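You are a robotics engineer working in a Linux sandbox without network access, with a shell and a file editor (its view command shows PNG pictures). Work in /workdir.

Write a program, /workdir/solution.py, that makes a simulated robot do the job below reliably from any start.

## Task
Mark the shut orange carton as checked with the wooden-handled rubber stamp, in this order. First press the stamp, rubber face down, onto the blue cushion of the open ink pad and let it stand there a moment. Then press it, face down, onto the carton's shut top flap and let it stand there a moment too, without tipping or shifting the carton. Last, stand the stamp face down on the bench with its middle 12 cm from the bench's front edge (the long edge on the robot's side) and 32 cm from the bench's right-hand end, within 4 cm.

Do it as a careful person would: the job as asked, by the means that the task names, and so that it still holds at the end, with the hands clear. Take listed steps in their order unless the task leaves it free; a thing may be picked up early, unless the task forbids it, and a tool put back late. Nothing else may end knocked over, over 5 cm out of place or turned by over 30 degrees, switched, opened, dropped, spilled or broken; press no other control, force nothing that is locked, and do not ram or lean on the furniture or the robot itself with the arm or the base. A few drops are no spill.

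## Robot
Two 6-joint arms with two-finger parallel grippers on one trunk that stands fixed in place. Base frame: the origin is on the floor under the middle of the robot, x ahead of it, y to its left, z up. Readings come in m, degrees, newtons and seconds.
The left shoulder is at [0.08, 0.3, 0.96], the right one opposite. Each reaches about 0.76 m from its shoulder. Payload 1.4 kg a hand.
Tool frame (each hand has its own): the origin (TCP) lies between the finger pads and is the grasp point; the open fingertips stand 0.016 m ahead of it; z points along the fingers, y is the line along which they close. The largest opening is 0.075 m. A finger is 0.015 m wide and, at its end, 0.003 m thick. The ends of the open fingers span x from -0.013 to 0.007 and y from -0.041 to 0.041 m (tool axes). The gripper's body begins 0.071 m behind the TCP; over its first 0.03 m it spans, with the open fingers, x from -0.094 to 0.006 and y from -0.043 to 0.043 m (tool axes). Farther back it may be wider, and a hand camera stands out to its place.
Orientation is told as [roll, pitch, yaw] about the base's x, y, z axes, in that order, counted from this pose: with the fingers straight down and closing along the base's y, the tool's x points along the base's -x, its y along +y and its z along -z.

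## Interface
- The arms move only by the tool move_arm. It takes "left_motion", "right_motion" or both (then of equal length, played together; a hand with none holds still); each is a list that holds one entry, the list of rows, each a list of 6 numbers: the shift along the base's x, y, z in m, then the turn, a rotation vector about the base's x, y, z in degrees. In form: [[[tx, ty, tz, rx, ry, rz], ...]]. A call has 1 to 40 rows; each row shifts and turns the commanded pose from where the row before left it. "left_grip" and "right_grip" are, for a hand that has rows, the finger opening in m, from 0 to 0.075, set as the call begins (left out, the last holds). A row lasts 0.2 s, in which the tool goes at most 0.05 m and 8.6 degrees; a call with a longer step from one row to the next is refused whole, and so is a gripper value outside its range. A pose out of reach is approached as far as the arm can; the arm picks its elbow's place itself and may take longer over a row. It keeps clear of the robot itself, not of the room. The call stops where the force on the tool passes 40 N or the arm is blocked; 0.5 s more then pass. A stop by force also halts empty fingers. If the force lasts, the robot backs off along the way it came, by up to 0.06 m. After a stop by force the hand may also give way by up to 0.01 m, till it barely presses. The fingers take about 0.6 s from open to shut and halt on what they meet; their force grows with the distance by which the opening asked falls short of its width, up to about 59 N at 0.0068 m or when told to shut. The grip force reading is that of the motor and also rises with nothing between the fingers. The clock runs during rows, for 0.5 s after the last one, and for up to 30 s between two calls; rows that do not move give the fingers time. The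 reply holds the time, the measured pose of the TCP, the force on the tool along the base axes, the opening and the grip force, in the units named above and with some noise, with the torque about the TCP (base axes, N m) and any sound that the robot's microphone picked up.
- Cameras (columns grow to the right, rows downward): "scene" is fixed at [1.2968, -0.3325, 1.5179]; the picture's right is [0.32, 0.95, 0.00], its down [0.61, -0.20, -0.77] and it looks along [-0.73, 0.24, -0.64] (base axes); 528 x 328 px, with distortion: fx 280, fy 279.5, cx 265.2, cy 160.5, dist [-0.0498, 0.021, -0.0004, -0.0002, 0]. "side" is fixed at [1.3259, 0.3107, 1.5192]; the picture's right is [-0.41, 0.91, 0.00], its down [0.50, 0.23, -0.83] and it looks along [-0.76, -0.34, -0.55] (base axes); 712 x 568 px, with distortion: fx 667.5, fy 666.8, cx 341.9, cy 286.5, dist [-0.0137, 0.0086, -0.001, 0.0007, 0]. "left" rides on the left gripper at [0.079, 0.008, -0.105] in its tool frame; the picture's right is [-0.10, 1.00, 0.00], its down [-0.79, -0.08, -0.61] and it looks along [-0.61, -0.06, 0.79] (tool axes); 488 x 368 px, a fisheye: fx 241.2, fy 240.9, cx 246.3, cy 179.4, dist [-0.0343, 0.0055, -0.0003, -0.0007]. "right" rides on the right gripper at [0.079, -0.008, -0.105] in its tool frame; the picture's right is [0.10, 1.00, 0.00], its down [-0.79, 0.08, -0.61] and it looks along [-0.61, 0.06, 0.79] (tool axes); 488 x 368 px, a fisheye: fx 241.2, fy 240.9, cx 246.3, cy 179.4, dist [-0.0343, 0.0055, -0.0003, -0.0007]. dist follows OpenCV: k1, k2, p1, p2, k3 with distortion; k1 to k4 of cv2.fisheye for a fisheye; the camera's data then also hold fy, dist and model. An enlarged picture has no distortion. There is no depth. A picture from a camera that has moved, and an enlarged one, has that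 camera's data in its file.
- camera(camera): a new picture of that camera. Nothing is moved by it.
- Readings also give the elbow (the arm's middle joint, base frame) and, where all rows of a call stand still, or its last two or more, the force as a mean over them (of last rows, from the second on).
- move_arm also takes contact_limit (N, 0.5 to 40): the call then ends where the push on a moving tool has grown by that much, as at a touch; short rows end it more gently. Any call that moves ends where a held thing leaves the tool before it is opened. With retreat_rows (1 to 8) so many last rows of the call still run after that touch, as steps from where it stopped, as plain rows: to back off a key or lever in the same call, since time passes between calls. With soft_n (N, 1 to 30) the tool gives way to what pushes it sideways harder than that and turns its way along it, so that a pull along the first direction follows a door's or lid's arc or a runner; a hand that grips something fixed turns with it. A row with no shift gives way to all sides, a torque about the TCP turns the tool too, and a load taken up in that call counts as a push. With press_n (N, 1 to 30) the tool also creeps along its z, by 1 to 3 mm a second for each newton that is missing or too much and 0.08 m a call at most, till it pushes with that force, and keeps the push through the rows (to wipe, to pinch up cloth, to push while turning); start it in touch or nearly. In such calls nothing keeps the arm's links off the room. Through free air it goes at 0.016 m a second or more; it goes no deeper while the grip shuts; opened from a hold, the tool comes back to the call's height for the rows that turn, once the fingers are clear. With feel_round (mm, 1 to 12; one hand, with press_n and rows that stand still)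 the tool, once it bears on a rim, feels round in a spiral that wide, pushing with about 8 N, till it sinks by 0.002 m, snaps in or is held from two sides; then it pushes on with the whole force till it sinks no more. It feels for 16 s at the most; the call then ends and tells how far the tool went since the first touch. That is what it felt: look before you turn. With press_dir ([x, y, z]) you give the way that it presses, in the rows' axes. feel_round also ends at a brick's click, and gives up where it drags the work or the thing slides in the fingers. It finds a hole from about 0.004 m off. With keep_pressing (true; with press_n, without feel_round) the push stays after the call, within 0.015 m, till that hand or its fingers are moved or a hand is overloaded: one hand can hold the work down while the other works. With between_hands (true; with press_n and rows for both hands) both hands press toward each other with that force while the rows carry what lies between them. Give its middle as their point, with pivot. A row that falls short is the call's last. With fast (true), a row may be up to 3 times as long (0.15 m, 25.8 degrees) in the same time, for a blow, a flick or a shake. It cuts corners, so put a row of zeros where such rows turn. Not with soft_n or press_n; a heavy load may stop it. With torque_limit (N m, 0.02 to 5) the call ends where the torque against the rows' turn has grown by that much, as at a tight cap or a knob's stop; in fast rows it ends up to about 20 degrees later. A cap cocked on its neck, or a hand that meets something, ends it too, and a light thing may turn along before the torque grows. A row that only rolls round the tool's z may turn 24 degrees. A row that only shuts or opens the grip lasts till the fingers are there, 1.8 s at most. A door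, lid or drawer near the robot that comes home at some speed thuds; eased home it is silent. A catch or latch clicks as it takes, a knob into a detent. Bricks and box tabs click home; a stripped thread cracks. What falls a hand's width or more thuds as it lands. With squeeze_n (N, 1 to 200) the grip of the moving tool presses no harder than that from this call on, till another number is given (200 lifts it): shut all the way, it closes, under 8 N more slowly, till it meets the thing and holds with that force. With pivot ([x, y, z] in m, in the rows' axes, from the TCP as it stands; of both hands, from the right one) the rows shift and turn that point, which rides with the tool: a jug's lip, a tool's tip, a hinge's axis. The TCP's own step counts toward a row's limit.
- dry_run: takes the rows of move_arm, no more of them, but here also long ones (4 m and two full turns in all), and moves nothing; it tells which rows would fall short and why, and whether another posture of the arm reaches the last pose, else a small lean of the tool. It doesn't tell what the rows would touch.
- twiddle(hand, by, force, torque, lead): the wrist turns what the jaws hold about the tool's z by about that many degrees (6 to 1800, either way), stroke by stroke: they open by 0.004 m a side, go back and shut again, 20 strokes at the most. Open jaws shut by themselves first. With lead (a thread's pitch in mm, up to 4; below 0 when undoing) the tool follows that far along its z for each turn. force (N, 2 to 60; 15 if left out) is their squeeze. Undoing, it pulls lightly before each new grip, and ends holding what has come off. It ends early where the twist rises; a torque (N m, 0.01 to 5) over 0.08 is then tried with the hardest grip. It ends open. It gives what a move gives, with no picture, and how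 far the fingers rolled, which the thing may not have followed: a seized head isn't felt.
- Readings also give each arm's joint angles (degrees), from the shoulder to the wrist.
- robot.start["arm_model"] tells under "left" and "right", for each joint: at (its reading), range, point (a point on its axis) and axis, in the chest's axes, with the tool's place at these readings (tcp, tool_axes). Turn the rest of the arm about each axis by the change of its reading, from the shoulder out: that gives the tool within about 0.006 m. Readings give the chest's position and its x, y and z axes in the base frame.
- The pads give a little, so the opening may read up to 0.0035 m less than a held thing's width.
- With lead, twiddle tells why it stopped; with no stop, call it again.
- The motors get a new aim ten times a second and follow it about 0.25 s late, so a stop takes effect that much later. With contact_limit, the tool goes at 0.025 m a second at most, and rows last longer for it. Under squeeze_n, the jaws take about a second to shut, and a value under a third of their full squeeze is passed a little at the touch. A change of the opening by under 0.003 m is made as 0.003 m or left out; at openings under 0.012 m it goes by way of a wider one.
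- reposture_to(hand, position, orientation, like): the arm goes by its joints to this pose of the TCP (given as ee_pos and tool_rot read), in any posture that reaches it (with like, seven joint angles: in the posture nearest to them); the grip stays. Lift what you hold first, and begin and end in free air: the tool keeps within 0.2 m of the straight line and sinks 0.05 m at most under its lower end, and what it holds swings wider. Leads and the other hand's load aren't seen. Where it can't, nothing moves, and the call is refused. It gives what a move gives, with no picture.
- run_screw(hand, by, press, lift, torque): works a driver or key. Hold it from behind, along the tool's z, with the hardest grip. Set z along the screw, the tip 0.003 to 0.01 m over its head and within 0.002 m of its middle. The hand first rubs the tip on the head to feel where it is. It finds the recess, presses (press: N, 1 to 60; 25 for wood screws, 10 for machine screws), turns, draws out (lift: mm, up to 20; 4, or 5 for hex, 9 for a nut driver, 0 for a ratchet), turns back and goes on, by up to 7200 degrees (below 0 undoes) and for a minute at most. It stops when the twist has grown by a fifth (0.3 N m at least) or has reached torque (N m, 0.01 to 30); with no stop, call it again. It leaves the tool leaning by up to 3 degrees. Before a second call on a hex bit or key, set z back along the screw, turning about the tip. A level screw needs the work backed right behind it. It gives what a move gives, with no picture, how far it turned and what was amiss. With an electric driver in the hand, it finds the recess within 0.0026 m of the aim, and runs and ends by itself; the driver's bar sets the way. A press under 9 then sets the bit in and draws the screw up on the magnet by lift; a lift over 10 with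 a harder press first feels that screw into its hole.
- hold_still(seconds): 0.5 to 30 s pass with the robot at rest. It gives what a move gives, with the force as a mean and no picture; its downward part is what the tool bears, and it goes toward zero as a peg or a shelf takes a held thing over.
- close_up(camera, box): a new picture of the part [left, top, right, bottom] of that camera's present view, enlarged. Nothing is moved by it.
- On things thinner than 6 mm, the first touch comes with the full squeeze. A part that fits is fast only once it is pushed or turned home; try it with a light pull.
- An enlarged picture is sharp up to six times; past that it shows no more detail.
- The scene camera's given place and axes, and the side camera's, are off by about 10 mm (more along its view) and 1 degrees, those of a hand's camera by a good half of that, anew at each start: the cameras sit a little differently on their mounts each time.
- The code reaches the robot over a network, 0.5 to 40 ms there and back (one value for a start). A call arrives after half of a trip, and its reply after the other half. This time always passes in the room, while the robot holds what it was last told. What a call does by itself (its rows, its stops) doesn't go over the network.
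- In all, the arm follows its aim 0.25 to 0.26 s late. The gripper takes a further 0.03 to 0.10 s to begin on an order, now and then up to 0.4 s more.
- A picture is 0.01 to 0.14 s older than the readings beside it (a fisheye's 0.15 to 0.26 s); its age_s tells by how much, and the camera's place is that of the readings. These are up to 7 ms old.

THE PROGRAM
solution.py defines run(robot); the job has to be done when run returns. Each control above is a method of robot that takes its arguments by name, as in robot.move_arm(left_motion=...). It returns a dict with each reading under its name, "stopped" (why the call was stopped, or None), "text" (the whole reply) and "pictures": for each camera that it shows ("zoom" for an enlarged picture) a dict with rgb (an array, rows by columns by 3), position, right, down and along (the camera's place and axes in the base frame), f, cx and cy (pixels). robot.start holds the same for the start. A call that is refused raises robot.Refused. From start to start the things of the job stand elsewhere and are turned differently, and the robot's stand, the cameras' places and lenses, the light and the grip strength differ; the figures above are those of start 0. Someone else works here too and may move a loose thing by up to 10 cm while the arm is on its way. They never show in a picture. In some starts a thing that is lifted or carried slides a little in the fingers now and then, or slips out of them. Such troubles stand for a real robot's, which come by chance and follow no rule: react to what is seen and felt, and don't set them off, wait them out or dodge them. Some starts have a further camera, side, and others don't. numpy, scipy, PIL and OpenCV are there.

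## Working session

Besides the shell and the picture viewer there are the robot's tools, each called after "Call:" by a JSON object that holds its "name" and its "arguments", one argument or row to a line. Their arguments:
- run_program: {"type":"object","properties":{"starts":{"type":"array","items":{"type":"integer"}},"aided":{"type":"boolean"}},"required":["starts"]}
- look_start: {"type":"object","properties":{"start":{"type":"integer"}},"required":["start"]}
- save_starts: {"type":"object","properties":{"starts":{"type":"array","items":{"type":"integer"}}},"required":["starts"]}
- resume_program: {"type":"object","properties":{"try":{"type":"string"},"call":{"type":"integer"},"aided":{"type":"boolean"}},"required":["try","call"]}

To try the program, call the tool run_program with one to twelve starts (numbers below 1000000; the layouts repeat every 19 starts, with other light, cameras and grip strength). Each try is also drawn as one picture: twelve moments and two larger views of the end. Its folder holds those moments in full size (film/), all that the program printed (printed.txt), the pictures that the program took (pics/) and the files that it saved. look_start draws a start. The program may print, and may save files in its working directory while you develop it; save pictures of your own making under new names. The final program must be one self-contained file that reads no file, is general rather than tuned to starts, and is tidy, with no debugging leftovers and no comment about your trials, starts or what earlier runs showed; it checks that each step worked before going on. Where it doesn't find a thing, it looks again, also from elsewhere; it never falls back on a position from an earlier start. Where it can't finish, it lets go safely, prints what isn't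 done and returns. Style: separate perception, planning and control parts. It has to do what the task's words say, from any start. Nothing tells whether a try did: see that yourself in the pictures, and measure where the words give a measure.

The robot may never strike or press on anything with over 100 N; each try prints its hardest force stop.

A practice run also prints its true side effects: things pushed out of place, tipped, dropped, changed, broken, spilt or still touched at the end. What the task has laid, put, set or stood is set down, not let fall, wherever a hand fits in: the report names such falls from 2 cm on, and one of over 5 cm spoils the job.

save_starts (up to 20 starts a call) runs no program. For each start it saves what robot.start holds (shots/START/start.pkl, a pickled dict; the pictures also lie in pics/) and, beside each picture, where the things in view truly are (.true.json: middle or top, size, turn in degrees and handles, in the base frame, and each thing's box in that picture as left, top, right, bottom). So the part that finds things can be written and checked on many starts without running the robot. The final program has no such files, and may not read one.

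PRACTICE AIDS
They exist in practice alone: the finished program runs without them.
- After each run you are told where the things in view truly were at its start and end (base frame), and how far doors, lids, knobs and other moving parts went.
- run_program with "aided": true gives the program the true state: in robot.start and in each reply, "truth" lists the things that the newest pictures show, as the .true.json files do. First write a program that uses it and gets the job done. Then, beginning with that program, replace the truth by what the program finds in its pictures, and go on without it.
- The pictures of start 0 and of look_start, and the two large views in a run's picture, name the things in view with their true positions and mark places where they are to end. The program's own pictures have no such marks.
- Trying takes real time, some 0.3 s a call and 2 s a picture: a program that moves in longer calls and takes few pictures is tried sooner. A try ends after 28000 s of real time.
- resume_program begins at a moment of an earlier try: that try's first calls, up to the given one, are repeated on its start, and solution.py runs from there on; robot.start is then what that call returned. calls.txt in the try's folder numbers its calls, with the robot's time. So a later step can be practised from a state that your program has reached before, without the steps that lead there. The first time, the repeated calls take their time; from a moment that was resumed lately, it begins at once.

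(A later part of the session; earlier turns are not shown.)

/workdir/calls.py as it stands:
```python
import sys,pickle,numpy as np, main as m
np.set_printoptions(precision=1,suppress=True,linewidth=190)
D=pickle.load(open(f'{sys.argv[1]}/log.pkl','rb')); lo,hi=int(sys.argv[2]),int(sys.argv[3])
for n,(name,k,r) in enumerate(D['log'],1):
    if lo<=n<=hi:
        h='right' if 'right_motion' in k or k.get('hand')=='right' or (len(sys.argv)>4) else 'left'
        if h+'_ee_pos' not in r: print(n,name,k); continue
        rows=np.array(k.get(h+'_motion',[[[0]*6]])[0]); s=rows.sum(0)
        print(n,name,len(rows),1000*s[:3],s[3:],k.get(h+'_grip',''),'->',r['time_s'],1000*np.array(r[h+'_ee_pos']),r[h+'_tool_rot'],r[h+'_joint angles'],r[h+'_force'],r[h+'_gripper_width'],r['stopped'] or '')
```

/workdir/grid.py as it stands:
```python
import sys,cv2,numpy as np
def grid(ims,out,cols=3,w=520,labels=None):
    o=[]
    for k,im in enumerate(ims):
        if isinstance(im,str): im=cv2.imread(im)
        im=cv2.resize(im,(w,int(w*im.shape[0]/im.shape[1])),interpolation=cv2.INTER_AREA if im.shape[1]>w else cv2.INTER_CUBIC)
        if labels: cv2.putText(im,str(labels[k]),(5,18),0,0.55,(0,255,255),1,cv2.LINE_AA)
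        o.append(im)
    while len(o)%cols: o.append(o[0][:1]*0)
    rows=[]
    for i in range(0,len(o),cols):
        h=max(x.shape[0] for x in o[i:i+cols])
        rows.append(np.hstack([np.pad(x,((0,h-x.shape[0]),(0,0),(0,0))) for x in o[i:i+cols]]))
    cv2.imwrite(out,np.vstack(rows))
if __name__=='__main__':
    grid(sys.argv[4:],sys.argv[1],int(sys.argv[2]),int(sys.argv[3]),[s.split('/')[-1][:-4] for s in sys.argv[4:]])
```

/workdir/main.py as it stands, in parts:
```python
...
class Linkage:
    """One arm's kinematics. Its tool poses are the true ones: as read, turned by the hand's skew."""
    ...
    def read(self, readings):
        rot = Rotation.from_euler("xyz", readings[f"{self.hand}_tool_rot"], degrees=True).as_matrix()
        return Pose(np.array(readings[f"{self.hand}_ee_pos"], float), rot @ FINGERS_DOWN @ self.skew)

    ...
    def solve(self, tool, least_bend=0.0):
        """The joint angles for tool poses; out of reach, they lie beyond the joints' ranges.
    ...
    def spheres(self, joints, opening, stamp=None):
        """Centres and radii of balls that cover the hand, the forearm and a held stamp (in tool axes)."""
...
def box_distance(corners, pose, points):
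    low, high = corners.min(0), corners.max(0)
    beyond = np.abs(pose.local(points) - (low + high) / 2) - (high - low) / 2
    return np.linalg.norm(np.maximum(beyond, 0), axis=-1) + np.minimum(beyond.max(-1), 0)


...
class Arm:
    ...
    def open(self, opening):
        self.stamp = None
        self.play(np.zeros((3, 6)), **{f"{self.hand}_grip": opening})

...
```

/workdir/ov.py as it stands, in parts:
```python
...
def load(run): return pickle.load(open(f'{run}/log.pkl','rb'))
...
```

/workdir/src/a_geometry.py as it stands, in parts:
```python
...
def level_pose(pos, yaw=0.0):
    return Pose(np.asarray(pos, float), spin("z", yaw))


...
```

```bash
cd /workdir && python ov.py 019_start16:99,103,152,156 && python calls.py runs/019_start16 97 111 r; python calls.py runs/019_start16 150 161 r
```

```text
97 camera {'camera': 'right'}
98 move_arm 4 [-30.9  18.1  -6.5] [-0.4 -0.  -0.2]  -> 173.4 [304.5 117.1 859.7] [-0.1, -23.6, 0.8] [62.4, 45.2, 0.0, 68.6, 54.6, 110.7, 59.5] [0.1, -0.4, 1.4] 0.075 
99 camera {'camera': 'right'}
100 move_arm 10 [ 14.3  -2.7 -76.6] [-0.8 -0.2  0.1]  -> 176.1 [316.6 118.1 789.1] [-1.1, -23.9, 1.3] [61.4, 52.3, 0.0, 72.3, 44.0, 111.1, 58.2] [-0.3, 0.6, 4.3] 0.0748 
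101 move_arm 2 [-1.6 -0.  -4.7] [ 0.7  0.9 -0.5]  -> 177.1 [316.4 118.2 788.6] [-0.8, -23.7, 0.9] [61.3, 52.2, 0.0, 72.7, 43.6, 110.9, 58.4] [-0.4, 1.9, 6.4] 0.0748 
102 move_arm 2 [ 0.1 -2.7 -2.7] [-0.5  0.2  0.4]  -> 178.0 [316.5 117.7 788.4] [-0.5, -23.6, 0.9] [61.2, 52.0, 0.0, 73.2, 43.1, 110.6, 58.3] [-0.8, 3.7, 7.0] 0.0748 
103 camera {'camera': 'right'}
104 move_arm 4 [ 7.1 -2.8 14. ] [ 1.2 -1.3 -0.1]  -> 180.4 [317.7 116.7 788.6] [1.0, -23.6, 0.6] [60.8, 50.7, 0.0, 75.6, 40.6, 109.8, 57.7] [0.5, 6.0, 1.4] 0.075 
105 move_arm 2 [ 2.6 -1.5  0.1] [-1.2 -0.2 -0.2]  -> 181.3 [323.7 109.9 789. ] [-0.3, -24.3, 0.3] [60.2, 50.7, 0.0, 75.5, 41.3, 111.0, 57.6] [-2.1, -2.6, 2.0] 0.075 
106 move_arm 3 [-9.6  4.2 -4.2] [0.  1.6 1. ]  -> 182.4 [321.2 112.1 788.8] [-0.8, -23.9, 0.9] [60.5, 51.3, 0.0, 74.3, 42.5, 110.9, 57.6] [-1.4, -5.8, 2.2] 0.0748 
107 move_arm 2 [4.1 3.  9.5] [ 1.1 -1.1 -0.4]  -> 183.3 [322.1 112.  789.4] [-0.8, -24.0, 0.8] [60.4, 51.2, 0.0, 74.3, 42.5, 110.9, 57.6] [-0.7, -1.9, 0.8] 0.075 
108 move_arm 8 [0. 0. 0.] [0. 0. 0.] 0.0 -> 186.9 [322.  112.  789.5] [-0.8, -24.0, 0.7] [60.4, 51.2, 0.0, 74.3, 42.5, 111.0, 57.7] [-0.8, -1.1, -1.0] 0.0302 
109 move_arm 4 [0. 0. 0.] [0. 0. 0.] 0.0 -> 188.2 [321.8 112.2 789.5] [-0.8, -24.0, 0.8] [60.5, 51.2, 0.0, 74.2, 42.5, 111.0, 57.7] [-0.4, -0.8, -0.5] 0.0308 
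110 move_arm 16 [  0.6   0.1 110.7] [ 0.  -0.1 -0.1]  -> 191.1 [321.9 108.6 853.6] [-2.0, -23.3, 1.1] [60.2, 47.4, 0.0, 66.0, 55.9, 110.9, 57.6] [-2.1, -6.5, -1.3] 0.0126 stopped in row 10 (right hand): the held thing left the tool; the commanded pose is now the measured one
111 move_arm 6 [ 0. -0. 50.] [0. 0. 0.]  -> 192.8 [320.8 106.5 892.6] [-3.0, -22.7, 1.6] [60.2, 47.1, 0.0, 57.7, 65.7, 110.9, 57.5] [0.0, 0.1, -2.1] 0.0 
150 camera {'camera': 'right'}
151 move_arm 4 [-28.1  19.8  -9.4] [-0.6  0.  -0.1]  -> 265.8 [295.3 113.6 855. ] [-0.8, -23.8, -3.2] [63.4, 45.2, 0.0, 69.6, 56.1, 112.1, 65.1] [1.1, 0.7, 1.2] 0.0746 
152 camera {'camera': 'right'}
153 move_arm 10 [ 12.1  -1.4 -72.1] [0.1 0.5 0.3]  -> 268.2 [304.2 116.2 795. ] [-0.6, -24.0, -3.0] [62.7, 50.7, 0.0, 73.9, 45.7, 112.0, 63.8] [-0.8, 0.4, 1.1] 0.0746 
154 move_arm 3 [  2.   -4.4 -10.6] [-0.6  0.3 -0.2]  -> 268.9 [304.3 116.1 794.9] [-0.7, -24.0, -3.0] [62.6, 50.7, 0.0, 73.9, 45.7, 112.0, 63.8] [-0.8, 0.3, 1.1] 0.0746 
155 move_arm 2 [-1.9 -3.3 -3.7] [-0.7  0.4  0.3]  -> 269.6 [304.3 116.1 794.9] [-0.7, -23.9, -3.0] [62.6, 50.7, 0.0, 73.9, 45.7, 112.0, 63.8] [0.6, 0.5, 1.9] 0.0746 
156 camera {'camera': 'right'}
157 move_arm 4 [ 4.3  0.3 19.7] [ 1.9 -1.1  0.1]  -> 272.6 [307.5 110.9 797.8] [-0.7, -24.1, -3.0] [62.0, 49.5, 0.0, 75.4, 45.1, 112.0, 63.2] [-0.1, 2.5, -2.1] 0.0746 
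158 move_arm 3 [-1.8 -2.2 -7.2] [-0.7  0.6  0. ]  -> 273.7 [307.1 111.1 796.7] [-0.5, -24.1, -3.1] [62.0, 49.5, 0.0, 75.6, 44.7, 111.9, 63.3] [1.0, 3.4, -0.6] 0.0746 
159 move_arm 2 [-1.4 -2.1 -6.2] [-0.6  0.5  0. ]  -> 274.6 [306.2 109.1 793.6] [-0.7, -23.8, -3.0] [62.0, 49.5, 0.0, 76.3, 44.2, 111.8, 63.3] [0.7, 2.8, 0.2] 0.0746 
160 move_arm 2 [-1.5  9.8 22.9] [ 1.4 -1.1 -0.4]  -> 275.5 [304.8 112.4 806.4] [-0.8, -23.8, -3.3] [62.3, 49.2, 0.0, 73.9, 47.4, 111.9, 64.0] [1.8, 0.9, -2.2] 0.0746 
161 move_arm 8 [0. 0. 0.] [0. 0. 0.] 0.0 -> 279.4 [306.2 115.6 813.9] [0.3, -24.2, -3.8] [62.4, 48.3, 0.0, 73.8, 47.3, 111.9, 64.0] [0.9, 1.7, 0.2] 0.0 
```

View /workdir/v/a.png

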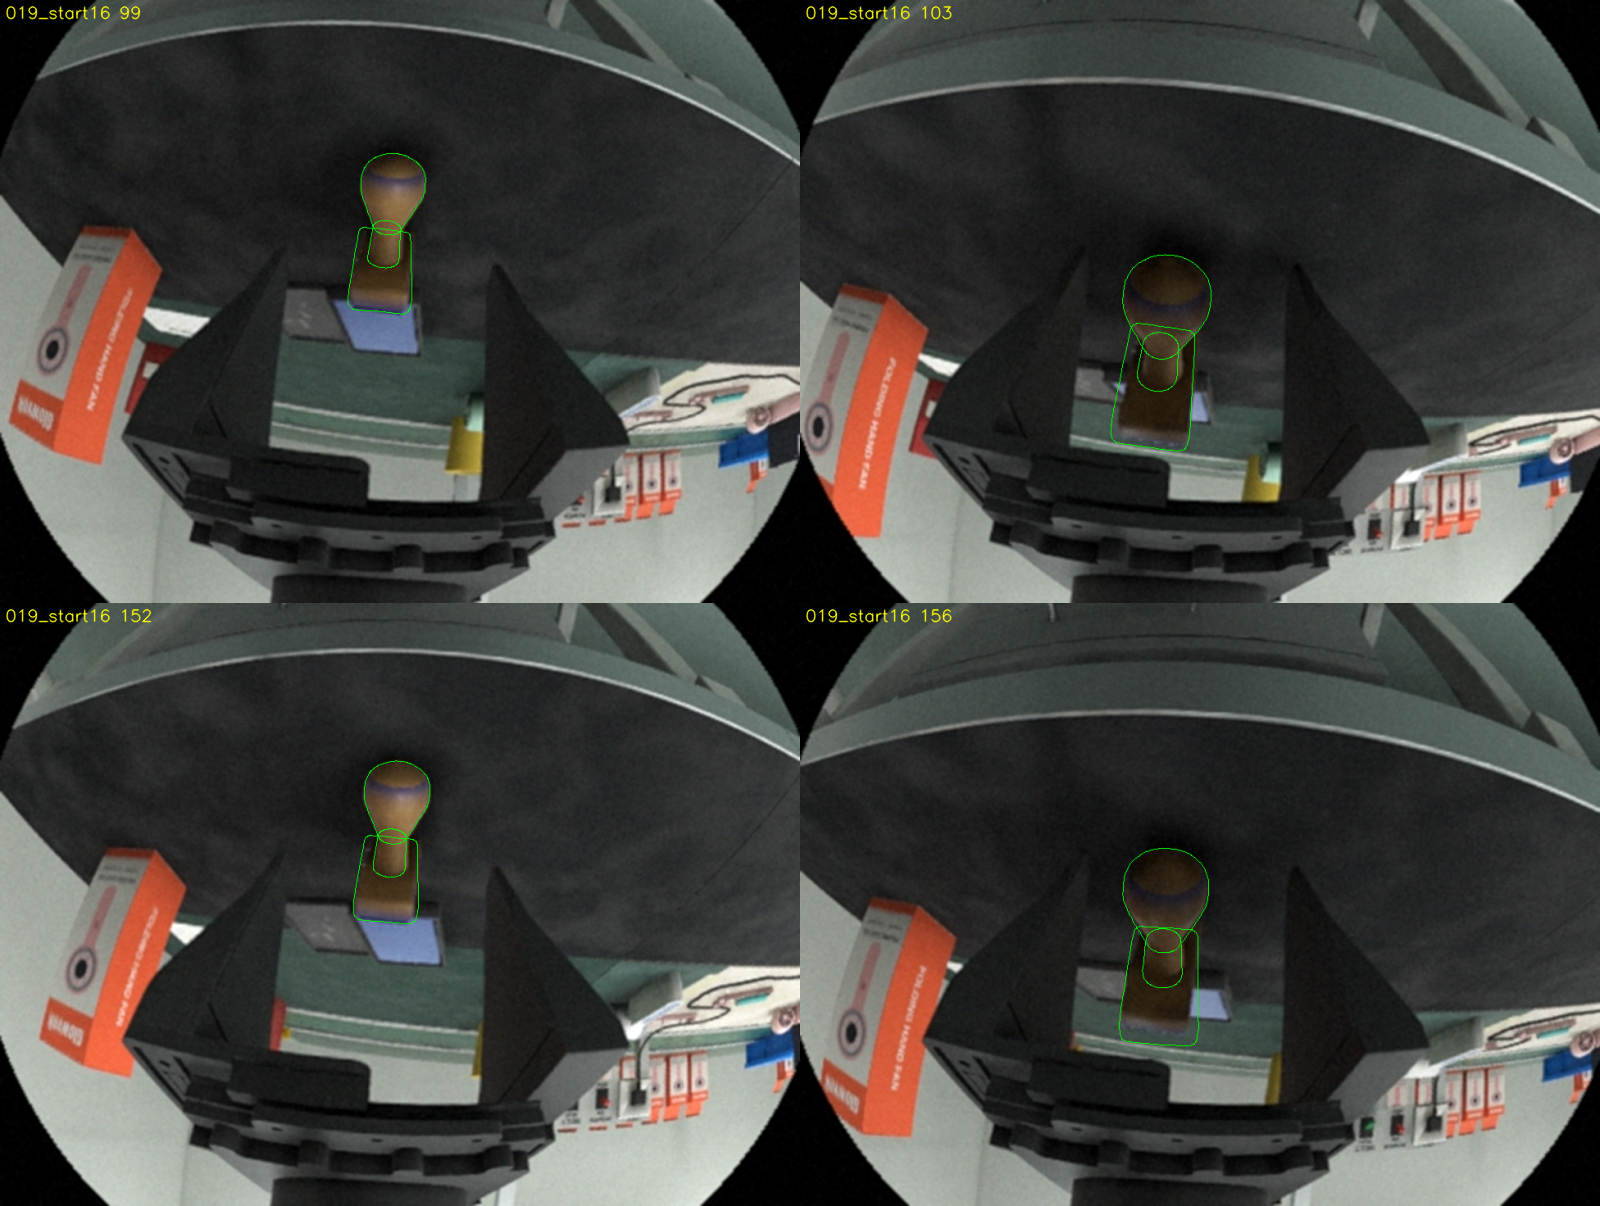

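```bash
cd /workdir && python - <<'E'
import pickle,numpy as np, main as m
np.set_printoptions(precision=1,suppress=True,linewidth=190)
D=pickle.load(open('runs/019_start16/log.pkl','rb'))
aim=None
for n,(name,k,r) in enumerate(D['log'],1):
    if n>162: break
    if name=='reposture_to' and k['hand']=='right':
        aim=np.array(k['position']); print(n,'repost',1000*aim,1000*(np.array(r['right_ee_pos'])-aim), r['text'][:200].replace('\n','|'))
    elif 'right_motion' in k and aim is not None:
        rows=np.array(k['right_motion'][0]); aim=aim+rows[:,:3].sum(0)
        extra=[l for l in r['text'].split('\n') if not any(l.startswith(x) for x in ('time_s','left_','right_','chest'))]
        print(n,len(rows),1000*aim,1000*(np.array(r['right_ee_pos'])-aim),extra)
E
```

```text
10 repost [ 270. -440. 1070.] [-0.4  0.2 -0.6] time_s: 19.6|left_ee_pos: [0.2702, 0.4398, 1.07]|left_tool_rot: [-0.1, -20.2, 30.1]|left_force: [-0.4, -1.2, -1.1]|left_moment: [0.03, 0.01, 0.04]|left_gripper_width: 0.075|left_gripper_force: 0.0|lef
16 10 [ 300. -300. 1070.] [-1.4 -1.2 -0.7] ["right joints allow a turn about the tool's z of: [140.0, -110.0]"]
18 7 [ 350. -220. 1110.] [-1.5 -1.6 -1.4] ["right joints allow a turn about the tool's z of: [140.0, -100.0]"]
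20 15 [ 270. -440. 1070.] [ 1.6  1.9 -0.3] ["right joints allow a turn about the tool's z of: [130.0, -120.0]"]
68 10 [ 300. -300. 1070.] [-0.7 -1.5 -0.9] ["right joints allow a turn about the tool's z of: [140.0, -110.0]"]
70 7 [ 350. -220. 1110.] [-2.3 -1.8 -0.7] ["right joints allow a turn about the tool's z of: [140.0, -110.0]"]
72 15 [ 270. -440. 1070.] [ 1.5  1.5 -1. ] ["right joints allow a turn about the tool's z of: [130.0, -120.0]"]
84 10 [ 300. -300. 1070.] [-1.6 -1.  -0.6] ["right joints allow a turn about the tool's z of: [140.0, -110.0]"]
86 7 [ 350. -220. 1110.] [-1.6 -2.  -1.4] ["right joints allow a turn about the tool's z of: [140.0, -110.0]"]
88 7 [ 400. -360. 1100.] [-2.1  0.8  1.4] ["right joints allow a turn about the tool's z of: [150.0, -90.0]"]
90 13 [ 330.  -40. 1100.] [-1.6 -1.4  0.5] ["right joints allow a turn about the tool's z of: [110.0, -130.0]"]
92 21 [ 270. -440. 1070.] [0.7 0.9 0.7] ["right joints allow a turn about the tool's z of: [130.0, -120.0]"]
96 25 [335.1  96.7 860. ] [-4.2  1.6  3.4] ["right joints allow a turn about the tool's z of: [60.0, -180.0]"]
98 4 [304.2 114.7 853.5] [0.3 2.4 6.2] ["right joints allow a turn about the tool's z of: [50.0, -180.0]"]
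100 10 [318.5 112.  776.9] [-1.9  6.1 12.2] ["right joints allow a turn about the tool's z of: [60.0, -180.0]"]
101 2 [316.9 112.  772.2] [-0.5  6.2 16.4] ["right joints allow a turn about the tool's z of: [50.0, -180.0]"]
102 2 [317.  109.3 769.5] [-0.5  8.4 18.9] ["right joints allow a turn about the tool's z of: [60.0, -180.0]"]
104 4 [324.2 106.5 783.4] [-6.5 10.2  5.2] ["right joints allow a turn about the tool's z of: [60.0, -180.0]"]
105 2 [326.8 105.  783.5] [-3.1  4.9  5.5] ["right joints allow a turn about the tool's z of: [60.0, -180.0]"]
106 3 [317.1 109.1 779.3] [4.1 3.  9.5] ["right joints allow a turn about the tool's z of: [60.0, -180.0]"]
107 2 [321.2 112.1 788.8] [ 0.9 -0.1  0.6] ["right joints allow a turn about the tool's z of: [60.0, -180.0]"]
108 8 [321.2 112.1 788.8] [ 0.8 -0.1  0.7] ["right joints allow a turn about the tool's z of: [60.0, -180.0]"]
109 4 [321.2 112.1 788.8] [0.6 0.1 0.7] ["right joints allow a turn about the tool's z of: [60.0, -180.0]"]
110 16 [321.8 112.2 899.5] [  0.1  -3.6 -45.9] ["right joints allow a turn about the tool's z of: [60.0, -180.0]", 'stopped in row 10 (right hand): the held thing left the tool; the commanded pose is now the measured one']
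111 6 [321.8 112.2 949.5] [ -1.   -5.7 -56.9] ["right joints allow a turn about the tool's z of: [60.0, -180.0]"]
112 3 [321.8 112.2 949.5] [ -0.1  -4.5 -54.1] ["right joints allow a turn about the tool's z of: [60.0, -180.0]"]
113 10 [ 302.4  113.7 1029. ] [  1.2  -3.4 -52.4] ["right joints allow a turn about the tool's z of: [50.0, -180.0]"]
114 24 [ 269.9 -436.4 1115.9] [  1.8  -3.9 -46. ] ["right joints allow a turn about the tool's z of: [130.0, -120.0]"]
115 repost [ 270. -440. 1070.] [ 1.7 -0.3 -0.1] time_s: 203.1|left_ee_pos: [0.2694, 0.4409, 1.0684]|left_tool_rot: [0.4, -19.6, 29.9]|left_force: [0.3, 0.1, 0.3]|left_moment: [-0.03, 0.01, 0.0]|left_gripper_width: 0.075|left_gripper_force: 0.0|left
121 10 [ 300. -300. 1070.] [-0.6 -1.2 -0.9] ["right joints allow a turn about the tool's z of: [140.0, -110.0]"]
123 7 [ 350. -220. 1110.] [-3.1 -2.8 -1.3] ["right joints allow a turn about the tool's z of: [140.0, -100.0]"]
125 15 [ 270. -440. 1070.] [ 1.6  0.7 -0.4] ["right joints allow a turn about the tool's z of: [130.0, -120.0]"]
137 10 [ 300. -300. 1070.] [-0.2 -2.  -0.8] ["right joints allow a turn about the tool's z of: [140.0, -110.0]"]
139 7 [ 350. -220. 1110.] [ 0.  -1.3  0.7] ["right joints allow a turn about the tool's z of: [140.0, -110.0]"]
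141 7 [ 400. -360. 1100.] [-4.6  2.8 -0.9] ["right joints allow a turn about the tool's z of: [150.0, -90.0]"]
143 13 [ 330.  -40. 1100.] [-1.5 -2.   0.6] ["right joints allow a turn about the tool's z of: [110.0, -130.0]"]
145 21 [ 270. -440. 1070.] [-0.   0.9 -0.5] ["right joints allow a turn about the tool's z of: [130.0, -120.0]"]
149 24 [322.6  92.7 860.1] [-3.6 -0.8  3. ] ["right joints allow a turn about the tool's z of: [50.0, -180.0]"]
151 4 [294.5 112.5 850.8] [0.8 1.1 4.2] ["right joints allow a turn about the tool's z of: [50.0, -190.0]"]
153 10 [306.6 111.1 778.7] [-2.4  5.1 16.3] ["right hand out of reach, approached as far as the arm can: row 8 (row 8: the arm would meet the robot's body; short by 0.005 m and 0.0 degrees)", "right joints allow a turn about the tool's z of: [50.0, -190.0]"]
154 3 [308.5 106.7 768.1] [-4.2  9.4 26.8] ["right hand out of reach, approached as far as the arm can: row 1 (row 1: the arm would meet the robot's body; short by 0.006 m and 0.0 degrees)", "right joints allow a turn about the tool's z of: [50.0, -190.0]"]
155 2 [306.6 103.4 764.3] [-2.3 12.7 30.6] ["right hand out of reach, approached as far as the arm can: row 1 (row 1: the arm would meet the robot's body; short by 0.005 m and 1.0 degrees)", "right joints allow a turn about the tool's z of: [50.0, -190.0]"]
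157 4 [310.9 103.6 784.1] [-3.4  7.3 13.7] ["right joints allow a turn about the tool's z of: [50.0, -190.0]"]
158 3 [309.2 101.4 776.9] [-2.1  9.7 19.8] ["right joints allow a turn about the tool's z of: [50.0, -190.0]"]
159 2 [307.7  99.3 770.7] [-1.5  9.8 22.9] ["right joints allow a turn about the tool's z of: [50.0, -190.0]"]
160 2 [306.2 109.1 793.6] [-1.4  3.3 12.8] ["right joints allow a turn about the tool's z of: [50.0, -190.0]"]
161 8 [306.2 109.1 793.6] [ 0.   6.5 20.3] ["right joints allow a turn about the tool's z of: [50.0, -190.0]"]
162 3 [306.2 109.1 793.6] [ 0.4  6.8 20.4] ["right joints allow a turn about the tool's z of: [50.0, -190.0]"]
```

```bash
cd /workdir && python - <<'E'
import pickle,glob,numpy as np, main as m
np.set_printoptions(precision=0,suppress=True,linewidth=190)
for f in sorted(glob.glob('runs/01[1-9]*/log.pkl')):
    D=pickle.load(open(f,'rb'))
    for n,(name,k,r) in enumerate(D['log'],1):
        for l in r.get('text','').split('\n'):
            if 'out of reach' in l or 'short' in l:
                h='left' if l.startswith('left') else 'right'
                print(f[5:-8],n,l[l.find('row'):][:150],1000*np.array(r[h+'_ee_pos']),np.array(r[h+'_joint angles']))
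print([k for k in r])
E
for r in 3 10 13; do grep -n -B4 "reach far" runs/019_start$r/trace.txt | cut -c1-220; done
```

```text
019_start16 153 row 8 (row 8: the arm would meet the robot's body; short by 0.005 m and 0.0 degrees) [304. 116. 795.] [ 63.  51.   0.  74.  46. 112.  64.]
019_start16 154 row 1 (row 1: the arm would meet the robot's body; short by 0.006 m and 0.0 degrees) [304. 116. 795.] [ 63.  51.   0.  74.  46. 112.  64.]
019_start16 155 row 1 (row 1: the arm would meet the robot's body; short by 0.005 m and 1.0 degrees) [304. 116. 795.] [ 63.  51.   0.  74.  46. 112.  64.]
['stopped', 'text', '0.98 times; it has an f, cx and cy of its own', 'truth', 'pictures']
23-[ 70 120.2] placing ('ink the s', array([51.3,  0.7, 77.5]), 'left tilt 40 q [ 26.  48.  73.  35.  57. -61.]', 6.9)
24-[ 71 120.2]   glance False 17 1694
25-[ 73 130.7]   track stamp d [-12.8 -59.7  55. ] rot [-84.3   5.6 -12.6] lean 83.5 sc 0.91 | vs truth [-4.  -2.   2.5] yaw -1 truetilt 86 knob [-3.4 -0.6  2.6]
26-[ 73 130.7]   track ink pad d [-4.1 -8.1 -2.5] rot [-0.6 -0.6 -0.6] lean 0.9 sc 1.0 | vs truth [-2.  -7.  -1.3] yaw -1 truetilt None
27:[ 73 130.7] Setback: the left arm can't reach far enough.
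43-[104 191.8]   shut 0.0297 35.2 knob in tool [-3.3  1.8  3.5]
44-[108 198.2]   track stamp d [ 45.9 -24.8  30.9] rot [-33.9 -50.5  11. ] lean 60.7 sc 0.63 | vs truth [-2.9 -4.2 -5.7] yaw 5 truetilt 87 knob [-1.8 -0.6  2.2]
45-[108 198.2] placing ('set the s', array([40.6, 16. , 76. ]), 'left tilt 11 q [14. 41. 88. 57. 81. 43.]', 10.0)
46-[111 207.0]   track stamp d [26.6 16.8  6.7] rot [ 16.5 -23.8  -4.2] lean 29.1 sc 0.74 | vs truth [ 0.3 -0.1 -3.3] yaw 5 truetilt 28 knob [-3.3 -0.6  3.1]
47:[111 207.0] Setback: the left arm can't reach far enough.
27-[ 78 144.2]   track stamp NONE 0.33
28-[ 80 147.6]   track stamp NONE 0.0
29-[ 83 151.8]   track stamp d [ -4.2 -59.5  53.7] rot [-79.3 -20.2 -28.8] lean 81.1 sc 0.61 | vs truth [0.7 1.7 6.2] yaw 7 truetilt 87 knob [-2.5  0.2  0.5]
30-[ 83 151.8]   track ink pad d [-2.4 -3.   6.2] rot [ 0.2 -1.1  0.5] lean 1.2 sc 1.0 | vs truth [ 2.  -9.2  2.4] yaw 2 truetilt None
31:[ 83 151.8] Setback: the left arm can't reach far enough.
--
60-[138 244.4]   track stamp d [ 2.5 -2.7 -1.6] rot [-0.8 -0.6  1.4] lean 0.5 sc 0.69 | vs truth [  2.1 -11.8   7.9] yaw 2 truetilt 2 knob [-8.1 -0.6  3.8]
61-[138 244.4]   track carton d [-10.3  -6.4  13.7] rot [-2.3  1.1 -5.8] lean 2.6 sc 0.94 | vs truth [-7.3 -6.9 14.4] yaw 85 truetilt 0
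62-[140 247.9]   track stamp d [ 0.9 -1.  -0.6] rot [-0.4 -0.5  0.9] lean 0.2 sc 0.69 | vs truth [  5.2 -11.1   6.5] yaw 4 truetilt 3 knob [-8.  -0.7  4.7]
63-[140 247.9]   track carton d [ 7.8 -4.8 -4.5] rot [-0.9  2.1  5.2] lean 2.3 sc 0.96 | vs truth [-1.  -9.6  9.9] yaw -89 truetilt 0
64:[140 247.9] Setback: the left arm can't reach far enough.
```

```bash
cd /workdir && for r in 3 10 13; do echo == $r; sed -n '/slipped/,$p' runs/019_start$r/trace.txt | grep -v "glance\|wait F\|few" | cut -c1-190 | head -32; done
```

```text
== 3
[ 38  66.6] Setback: the stamp has slipped out of the fingers.
[ 54  92.0] survey h 0.7612 corner [ 264.7 -267.9] 0.0 {'ink pad': (array([513. ,   7.1]), -7, 0), 'carton': (array([ 452.8, -111.8]), -180, 0), 'stamp': (array([569.3, 183.5]), -85, 90)} [a
[ 54  92.0] grasp ('left tilt 40 q [ 21.  37. 112.  -3. 113.  33.]', 10.6)
[ 57 101.6]   track stamp d [-4.7 -3.6 -0.7] rot [-0.2  2.4  1.1] lean 87.6 sc 0.83 | vs truth [ 1.9 -3.4  2.1] yaw 0 truetilt 89 knob [50.8 -4.  62.3]
[ 59 103.1]   track stamp d [ 0.8 -0.3 -2.2] rot [-0.6  1.5  0. ] lean 88.4 sc 0.75 | vs truth [ 2.7 -3.7  2. ] yaw 0 truetilt 89 knob [ 7.9 -0.5 66.5]
[ 61 105.7]   track stamp d [ 0.4  2.4 -2.4] rot [-0.8  2.   0.1] lean 87.9 sc 0.58 | vs truth [ 3.1 -1.3  1.7] yaw 0 truetilt 89 knob [-7.2  2.5  5.7]
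[ 66 113.9]   shut 0.0296 38.4 knob in tool [-4.5  3.   4.1]
[ 70 120.2]   track stamp NONE 0.0
[ 70 120.2] placing ('ink the s', array([51.3,  0.7, 77.5]), 'left tilt 40 q [ 26.  48.  73.  35.  57. -61.]', 6.9)
[ 73 130.7]   track stamp d [-12.8 -59.7  55. ] rot [-84.3   5.6 -12.6] lean 83.5 sc 0.91 | vs truth [-4.  -2.   2.5] yaw -1 truetilt 86 knob [-3.4 -0.6  2.6]
[ 73 130.7]   track ink pad d [-4.1 -8.1 -2.5] rot [-0.6 -0.6 -0.6] lean 0.9 sc 1.0 | vs truth [-2.  -7.  -1.3] yaw -1 truetilt None
[ 73 130.7] Setback: the left arm can't reach far enough.
[ 74 134.4] placing ('ink the s', array([50.9, -0.1, 77.3]), 'left tilt 47 q [ 18.  68.  50.  62.  43. 105.]', 8.9)
[ 78 148.7]   track stamp d [-0.1  0.9  0.5] rot [ 0.8 -0.2  0.3] lean 21.1 sc 0.88 | vs truth [ 2.1 -1.6  2.4] yaw -1 truetilt 22 knob [-3.2 -0.4  2.4]
[ 78 148.7]   track ink pad d [ 5.4  3.  -2.6] rot [ 0.4 -0.4 -0.1] lean 0.6 sc 1.0 | vs truth [ 3.4 -3.9 -3.9] yaw -1 truetilt None
[ 80 152.2]   track stamp d [-0.1 -0.1  0. ] rot [-0.1  0.   0.1] lean 0.8 sc 0.93 | vs truth [ 1.4 -2.4  2.6] yaw -0 truetilt 3 knob [-3.1 -0.3  2.4]
[ 80 152.2]   track ink pad d [-1.5 -0.   0.5] rot [-0.1 -0.4  0.2] lean 0.4 sc 1.0 | vs truth [ 1.9 -4.  -3.4] yaw -1 truetilt None
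[ 85 158.8]   bears True from [513.2  -1.1 776.3] lean 0.9 moved [ 0.1 -1.5 -2. ] [2.3, -0.5, 5.2]
[ 91 169.0]   track stamp d [-1.2  0.1 -3.5] rot [-1.1  0.2 -0.2] lean 1.1 sc 0.87 | vs truth [ 0.6 -3.4 -1. ] yaw -0 truetilt 0 knob [-4.4 -0.8  4.6]
[ 91 169.0] grasp ('left tilt 50 q [ 25.  44.  87.  11.  55. -34.]', 5.8)
[ 96 182.2]   track stamp d [-2.2 -0.6  3.3] rot [-1.1 -0.9 -0.6] lean 1.4 sc 0.73 | vs truth [-2.1 -2.8  2.3] yaw -1 truetilt 0 knob [26.6 -0.4 82.6]
[ 98 183.8]   track stamp d [ 0.1 -2.8 -0.5] rot [-2.  -0.9  0.5] lean 2.1 sc 0.68 | vs truth [-2.9 -3.9  1.8] yaw -1 truetilt 0 knob [13.4 -1.1 63.5]
[100 186.3]   track stamp d [ 0.7 -4.6  0.8] rot [ 1.5 -0.2 -1.4] lean 1.5 sc 0.75 | vs truth [-2.8 -8.7  2.6] yaw -2 truetilt 0 knob [-11.9  -2.6   5.1]
[105 194.1]   shut 0.0293 37.9 knob in tool [-7.6  0.4 -0. ]
[107 195.8]   track stamp d [ 1.5 -3.8 -1.6] rot [-3.  -2.3  0.5] lean 2.4 sc 0.68 | vs truth [-1.4 -8.   3.8] yaw -1 truetilt 5 knob [-6.4 -1.   1.5]
[107 195.8] placing ('stamp the', array([ 45.3, -11.2,  95.1]), 'left tilt 46 q [43. 36. 59. 40. 79. -6.]', 1.5)
[110 201.3]   track stamp d [-0.3  0.4 -0.1] rot [ 0.8  0.5 -0.4] lean 1.1 sc 0.72 | vs truth [ 2.1 -6.2  3.8] yaw -2 truetilt 2 knob [-6.7 -1.1  2. ]
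[110 201.3]   track carton d [-0.3 -5.7  4.1] rot [-0.3  0.7  0.7] lean 0.8 sc 0.9 | vs truth [ 1.3 -8.   5.4] yaw -89 truetilt 0
[112 205.2]   track stamp d [ 0. -0.  0.] rot [ 0.4  0.2 -0.4] lean 0.6 sc 0.68 | vs truth [ 3.1 -5.9  5.9] yaw -1 truetilt 3 knob [-7.1 -1.2  2.3]
[112 205.2]   track carton d [0.4 2.2 0.5] rot [0.  0.8 0.9] lean 0.8 sc 0.82 | vs truth [ 1.6 -5.2  5.9] yaw -88 truetilt 0
[118 213.1]   bears True from [ 454.1 -117.6  959.2] lean 0.7 moved [-1.8  0.2 -2.5] [-0.1, -1.0, 5.7]
[124 223.7]   track stamp d [-2.1  2.9 -0.8] rot [-0.4  0.  -0.8] lean 0.4 sc 0.78 | vs truth [-0.6 -3.9  5. ] yaw -2 truetilt 0 knob [-8.1 -1.   0.7]
== 10
[ 58 102.4] Setback: the stamp has slipped out of the fingers.
[ 74 130.5] survey h 0.7609 corner [ 269.7 -321.2] 0.5 {'ink pad': (array([552.1, -17.6]), 112, 0), 'carton': (array([ 455.8, -159.8]), 1, 0), 'stamp': (array([458.6,  -4.9]), -117, 90)} [ar
[ 74 130.5] grasp ('left tilt 50 q [ 42.  32. 134. -36. 101.  10.]', 6.7)
[ 77 141.6]   track stamp d [-5.4 -5.9  3.1] rot [ 0.7  1.7 -2. ] lean 88.2 sc 0.83 | vs truth [ 0.2 -5.8  5.3] yaw 1 truetilt 89 knob [71.5 -6.9 71.7]
[ 79 143.7]   track stamp NONE 0.53
[ 79 143.7] Setback: the stamp isn't where it was.
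[ 92 167.2] survey h 0.7605 corner [ 269.7 -321.2] 0.5 {'ink pad': (array([551.6, -17.9]), 112, 0), 'carton': (array([ 455.1, -159.8]), 91, 0), 'stamp': (array([458.4,  -5.1]), -120, 90)} [a
[ 92 167.2] grasp ('left tilt 50 q [ 41.  32. 134. -37.  98.   8.]', 6.6)
[ 95 178.1]   track stamp d [-5.5 -6.3  3.8] rot [0.9 1.4 0.4] lean 88.4 sc 0.82 | vs truth [-0.1 -6.3  5.4] yaw 1 truetilt 89 knob [ 70.6 -10.9  72.4]
[ 97 180.4]   track stamp d [-3.7  0.9  2.5] rot [ 0.6 -1.4 -0.4] lean 90.9 sc 0.59 | vs truth [-3.6 -5.2  7.9] yaw 0 truetilt 89 knob [14.6 -0.7 59.8]
[ 99 183.4]   track stamp d [ 5.3 -0.7 -4. ] rot [0.7 0.3 0.5] lean 89.4 sc 0.62 | vs truth [ 1.5 -6.2  3.9] yaw 1 truetilt 89 knob [-7.9  1.4  9.1]
[104 191.8]   shut 0.0297 35.2 knob in tool [-3.3  1.8  3.5]
[108 198.2]   track stamp d [ 45.9 -24.8  30.9] rot [-33.9 -50.5  11. ] lean 60.7 sc 0.63 | vs truth [-2.9 -4.2 -5.7] yaw 5 truetilt 87 knob [-1.8 -0.6  2.2]
[108 198.2] placing ('set the s', array([40.6, 16. , 76. ]), 'left tilt 11 q [14. 41. 88. 57. 81. 43.]', 10.0)
[111 207.0]   track stamp d [26.6 16.8  6.7] rot [ 16.5 -23.8  -4.2] lean 29.1 sc 0.74 | vs truth [ 0.3 -0.1 -3.3] yaw 5 truetilt 28 knob [-3.3 -0.6  3.1]
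[111 207.0] Setback: the left arm can't reach far enough.
[112 210.8] placing ('set the s', array([40.5, 24. , 76. ]), 'left tilt 40 q [-12.  43.  99.  55.  54.  58.]', 10.4)
[115 216.6]   track stamp d [ 0.4 -0.   0.5] rot [-0.1 -0.4 -1.1] lean 0.6 sc 0.67 | vs truth [-1.5  1.5 -2.9] yaw 3 truetilt 2 knob [-3.  -0.5  2.8]
[118 220.5]   bears False from [405.3 239.6 771.7] lean 0.1 moved [-0.9  7.6 -9.4] [-0.4, -0.7, 1.9]
[122 225.4]   bears False from [406.7 240.  763.1] lean 0.4 moved [ 1.6  4.1 -5.7] [-0.9, 0.2, 3.0]
[126 230.4]   bears True from [405.6 241.1 758. ] lean 0.6 moved [ 0.2  0.6 -1.7] [-2.6, -1.0, 5.5]
[130 235.3]   track stamp d [ 0.7 -1.9  0.7] rot [-0.7 -0.2 -3.6] lean 0.7 sc 0.81 | vs truth [-1.8  0.2 -1.6] yaw -1 truetilt 0 knob [-1.4 -1.9  1.2]
[130 235.3] grasp ('left tilt 50 q [ 21.  11. 149. -23. 120.  29.]', 4.9)
[135 245.3]   track stamp d [ 4.1 -2.8  1.7] rot [-0.6 -0.5  1.1] lean 0.8 sc 0.69 | vs truth [ 1.9 -1.9  0.1] yaw 0 truetilt 0 knob [26.2 -1.9 39. ]
[137 247.3]   track stamp d [ 0.2 -1.4  1.2] rot [-0.6 -0.2  1.6] lean 0.7 sc 0.67 | vs truth [ 1.8 -2.6  1.3] yaw 2 truetilt 0 knob [10.5 -1.5 60.3]
[139 249.9]   track stamp d [ 1.7  2.4 -0.5] rot [-0.1  0.  -0.5] lean 0.1 sc 0.71 | vs truth [3.4 0.1 0.8] yaw 1 truetilt 0 knob [-9.   1.2  3.1]
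[142 255.6]   shut 0.0294 35.3 knob in tool [-5.   1.1  0.3]
[144 257.6]   track stamp d [-0.1  0.5  0.3] rot [ 1.  -0.5 -0.8] lean 1.6 sc 0.73 | vs truth [ 3.5 -0.2  1.1] yaw 1 truetilt 2 knob [-4.6 -0.4 -0.6]
[144 257.6] placing ('stamp the', array([ 45.5, -16. ,  95. ]), 'left tilt 49 q [49. 42. 52. 35. 90.  2.]', 1.7)
[147 265.0]   track stamp d [ 0.4 -0.2 -0. ] rot [-0.3 -0.9 -0.6] lean 0.4 sc 0.74 | vs truth [ 0.4 -6.   4.1] yaw -0 truetilt 2 knob [-4.3 -0.7 -1. ]
[147 265.0]   track carton d [ -2.1 -12.4   3.5] rot [-1.6 -1.5  0.6] lean 2.3 sc 0.78 | vs truth [  5.6 -15.    4. ] yaw 1 truetilt 0
[149 268.2]   track stamp d [-0.1 -0.1 -0. ] rot [0.3 0.4 0.3] lean 0.3 sc 0.69 | vs truth [ 0.  -6.5  6.6] yaw 0 truetilt 1 knob [-4.6 -0.7 -0.6]
== 13
[ 39  72.6] Setback: the stamp has slipped out of the fingers.
[ 55  99.3] survey h 0.7606 corner [ 316.8 -318.2] 0.0 {'ink pad': (array([675.3,  71.3]), 9, 0), 'carton': (array([ 505. , -156.7]), 1, 0), 'stamp': (array([595.7, 153.7]), -155, 90)} [arra
[ 55  99.3] grasp ('left tilt 50 q [  2.  45. 105. -12.  57. -30.]', 9.3)
[ 58 111.5]   track stamp d [-7.1 -5.5  6.8] rot [ 0.2 -5.6 -1.1] lean 92.1 sc 0.79 | vs truth [-0.2 -1.1  4. ] yaw 0 truetilt 96 knob [ 78.5 -11.5  74.4]
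[ 60 113.6]   track stamp d [-0.8  3.2  0.8] rot [-2.1 -0.7  0.2] lean 92.2 sc 0.64 | vs truth [-1.1  2.   2.5] yaw 0 truetilt 96 knob [13.7  2.1 60.6]
[ 64 118.0]   track stamp d [-3.2 -3.8  0.4] rot [-0.7 -0.3 -0.4] lean 90.7 sc 0.59 | vs truth [-4.1 -1.7  1.5] yaw -0 truetilt 96 knob [-3.6 -6.1  3.4]
[ 69 127.1]   shut 0.03 36.3 knob in tool [-2.7 -4.5  3.1]
[ 73 133.4]   track stamp NONE 0.0
[ 73 133.4] placing ('ink the s', array([67.5,  7.1, 77.5]), 'left tilt 53 q [ 14.  66.  50.  21.  54. -57.]', 4.6)
[ 76 139.3]   track stamp NONE 0.0
[ 76 139.3]   track ink pad d [ -0.9 -11.5  -4.4] rot [ 1.  -1.   0.6] lean 1.4 sc 1.0 | vs truth [ 4.4 -6.3 -3.8] yaw 1 truetilt None
[ 78 144.2]   track stamp NONE 0.33
[ 80 147.6]   track stamp NONE 0.0
[ 83 151.8]   track stamp d [ -4.2 -59.5  53.7] rot [-79.3 -20.2 -28.8] lean 81.1 sc 0.61 | vs truth [0.7 1.7 6.2] yaw 7 truetilt 87 knob [-2.5  0.2  0.5]
[ 83 151.8]   track ink pad d [-2.4 -3.   6.2] rot [ 0.2 -1.1  0.5] lean 1.2 sc 1.0 | vs truth [ 2.  -9.2  2.4] yaw 2 truetilt None
[ 83 151.8] Setback: the left arm can't reach far enough.
[ 84 155.4] placing ('set the s', array([45.7, 24.2, 76.1]), 'left tilt 42 q [ 27.  49.  87.  52. 130. -47.]', 11.1)
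[ 87 164.2]   track stamp d [ 0.4  0.2 -6.7] rot [-1.6  1.1 -0.9] lean 2.2 sc 0.72 | vs truth [-1.3 -2.9  2. ] yaw 13 truetilt 10 knob [-5.3 -0.3  7.2]
[ 89 167.2]   bears False from [455.4 243.6 772.5] lean 0.4 moved [-0.6 -5.7 -6.5] [-3.6, 3.6, 0.7]
[ 93 171.9]   bears True from [456.8 241.5 764.9] lean 0.4 moved [ 0.2 -0.7 -1.4] [-2.3, 1.1, 3.0]
[ 97 176.9]   track stamp d [-3.3 -5.3 -4.3] rot [ 1.6  0.3 -4.9] lean 1.7 sc 0.85 | vs truth [-2.3 -3.5  0.4] yaw 9 truetilt 0 knob [-12.5  -5.2   4.8]
[ 97 176.9] grasp ('left tilt 55 q [  1.  19. 145. -37.  66. -17.]', 5.3)
[102 186.7]   track stamp d [4.5 3.6 1.4] rot [ 0.3 -0.6 -8.4] lean 0.7 sc 0.71 | vs truth [ 1.9 -0.7  1.9] yaw 1 truetilt 0 knob [30.6  3.  36.4]
[104 188.7]   track stamp d [0.8 1.4 0.9] rot [ 0.1 -0.4 -0.8] lean 0.5 sc 0.67 | vs truth [2.1 0.5 2.7] yaw -0 truetilt 0 knob [13.2  2.5 59.2]
[106 191.3]   track stamp d [ 1.2 -5.3  0.1] rot [ 0.4 -0.2  1.4] lean 0.4 sc 0.71 | vs truth [ 3.1 -5.1  2.8] yaw 1 truetilt 0 knob [-7.7 -4.8  4.3]
[109 197.0]   shut 0.0296 38.9 knob in tool [-6.6  0.2 -0. ]
[111 198.9]   track stamp d [-0.6  0.9  0.3] rot [ 0.8  0.1 -0.3] lean 1.6 sc 0.59 | vs truth [ 3.4 -3.8  4.1] yaw 1 truetilt 1 knob [-6.7 -0.2 -0.5]
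[111 198.9] placing ('ink the s', array([67.2,  5.7, 77.6]), 'left tilt 56 q [23. 59. 68. -3. 94.  4.]', 2.1)
[114 206.4]   track stamp d [ 0.1 -0.  -0. ] rot [-0.  -0.2  0.1] lean 9.7 sc 0.69 | vs truth [ 2.1 -9.2  5.8] yaw 1 truetilt 11 knob [-6.6 -0.2 -0.5]
[114 206.4]   track ink pad d [1.3 1.5 1.4] rot [-0.7 -0.8 -0.3] lean 1.1 sc 1.0 | vs truth [ 3.3 -7.7  3.8] yaw 1 truetilt None
[116 209.2]   track stamp d [ 0.2 -0.1  0. ] rot [ 0.2  0.  -0.2] lean 0.6 sc 0.7 | vs truth [ 4.1 -5.8  6.4] yaw 1 truetilt 2 knob [-6.8 -0.3 -0.3]
[116 209.2]   track ink pad d [-0.6  2.8  2.9] rot [-1.3 -0.6 -0.4] lean 1.4 sc 1.0 | vs truth [ 2.6 -4.9  6.7] yaw 1 truetilt None
```

View /workdir/start0/pics/000_side.png

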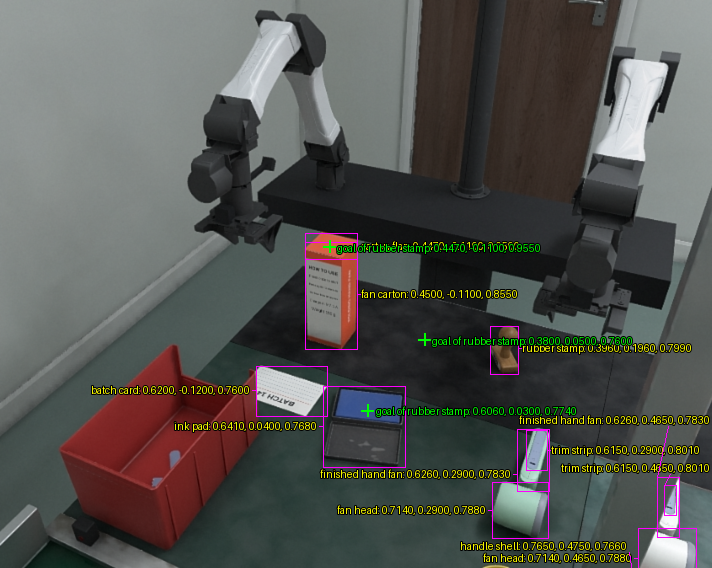

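```bash
cd /workdir && python - <<'E'
import pickle,numpy as np, main as m
np.set_printoptions(precision=0,suppress=True,linewidth=190)
D=pickle.load(open('runs/019_start16/log.pkl','rb'))
L=m.Linkage(D['start'],'right')
r=D['log'][153][2]
q=L.solve(L.read(r)); print(q/m.DEG)
c,rad=L.spheres(q,0.075)
for a,b in zip(c,rad): print(1000*a,1000*b, 1000*(m.box_distance(m.TRUNK,m.level_pose(np.zeros(3)),a)-b))
E
```

```text
[-63.  51.  74.  46.  68. -64.]
[183. 116. 863.] 20.0 23.109729763003145
[222. 122. 906.] 20.0 62.18741014445846
[294. 118. 927.] 35.0 118.9106276648735
[308.  76. 790.] 10.0 157.612320564904
[303.  71. 818.] 17.0 145.70585171933504
[308.  71. 855.] 33.0 134.9754164924999
[309.  92. 891.] 45.0 123.5402449082295
[312. 155. 789.] 10.0 162.13857360814254
[308. 162. 817.] 17.0 150.91963687040726
[313. 162. 854.] 33.0 140.18920164357215
[311. 142. 890.] 45.0 126.40496202420331
[277. 120. 964.] 40.0 104.14568804476912
[300. 163. 973.] 40.0 128.29239554889688
[ 271.  108. 1037.] 50.0 126.17360528102279
[ 239.   46. 1064.] 50.0 124.97836782644507
[ 206.  -17. 1091.] 50.0 133.74669940144736
[ 163. -101. 1127.] 50.0 158.5725331901291
```

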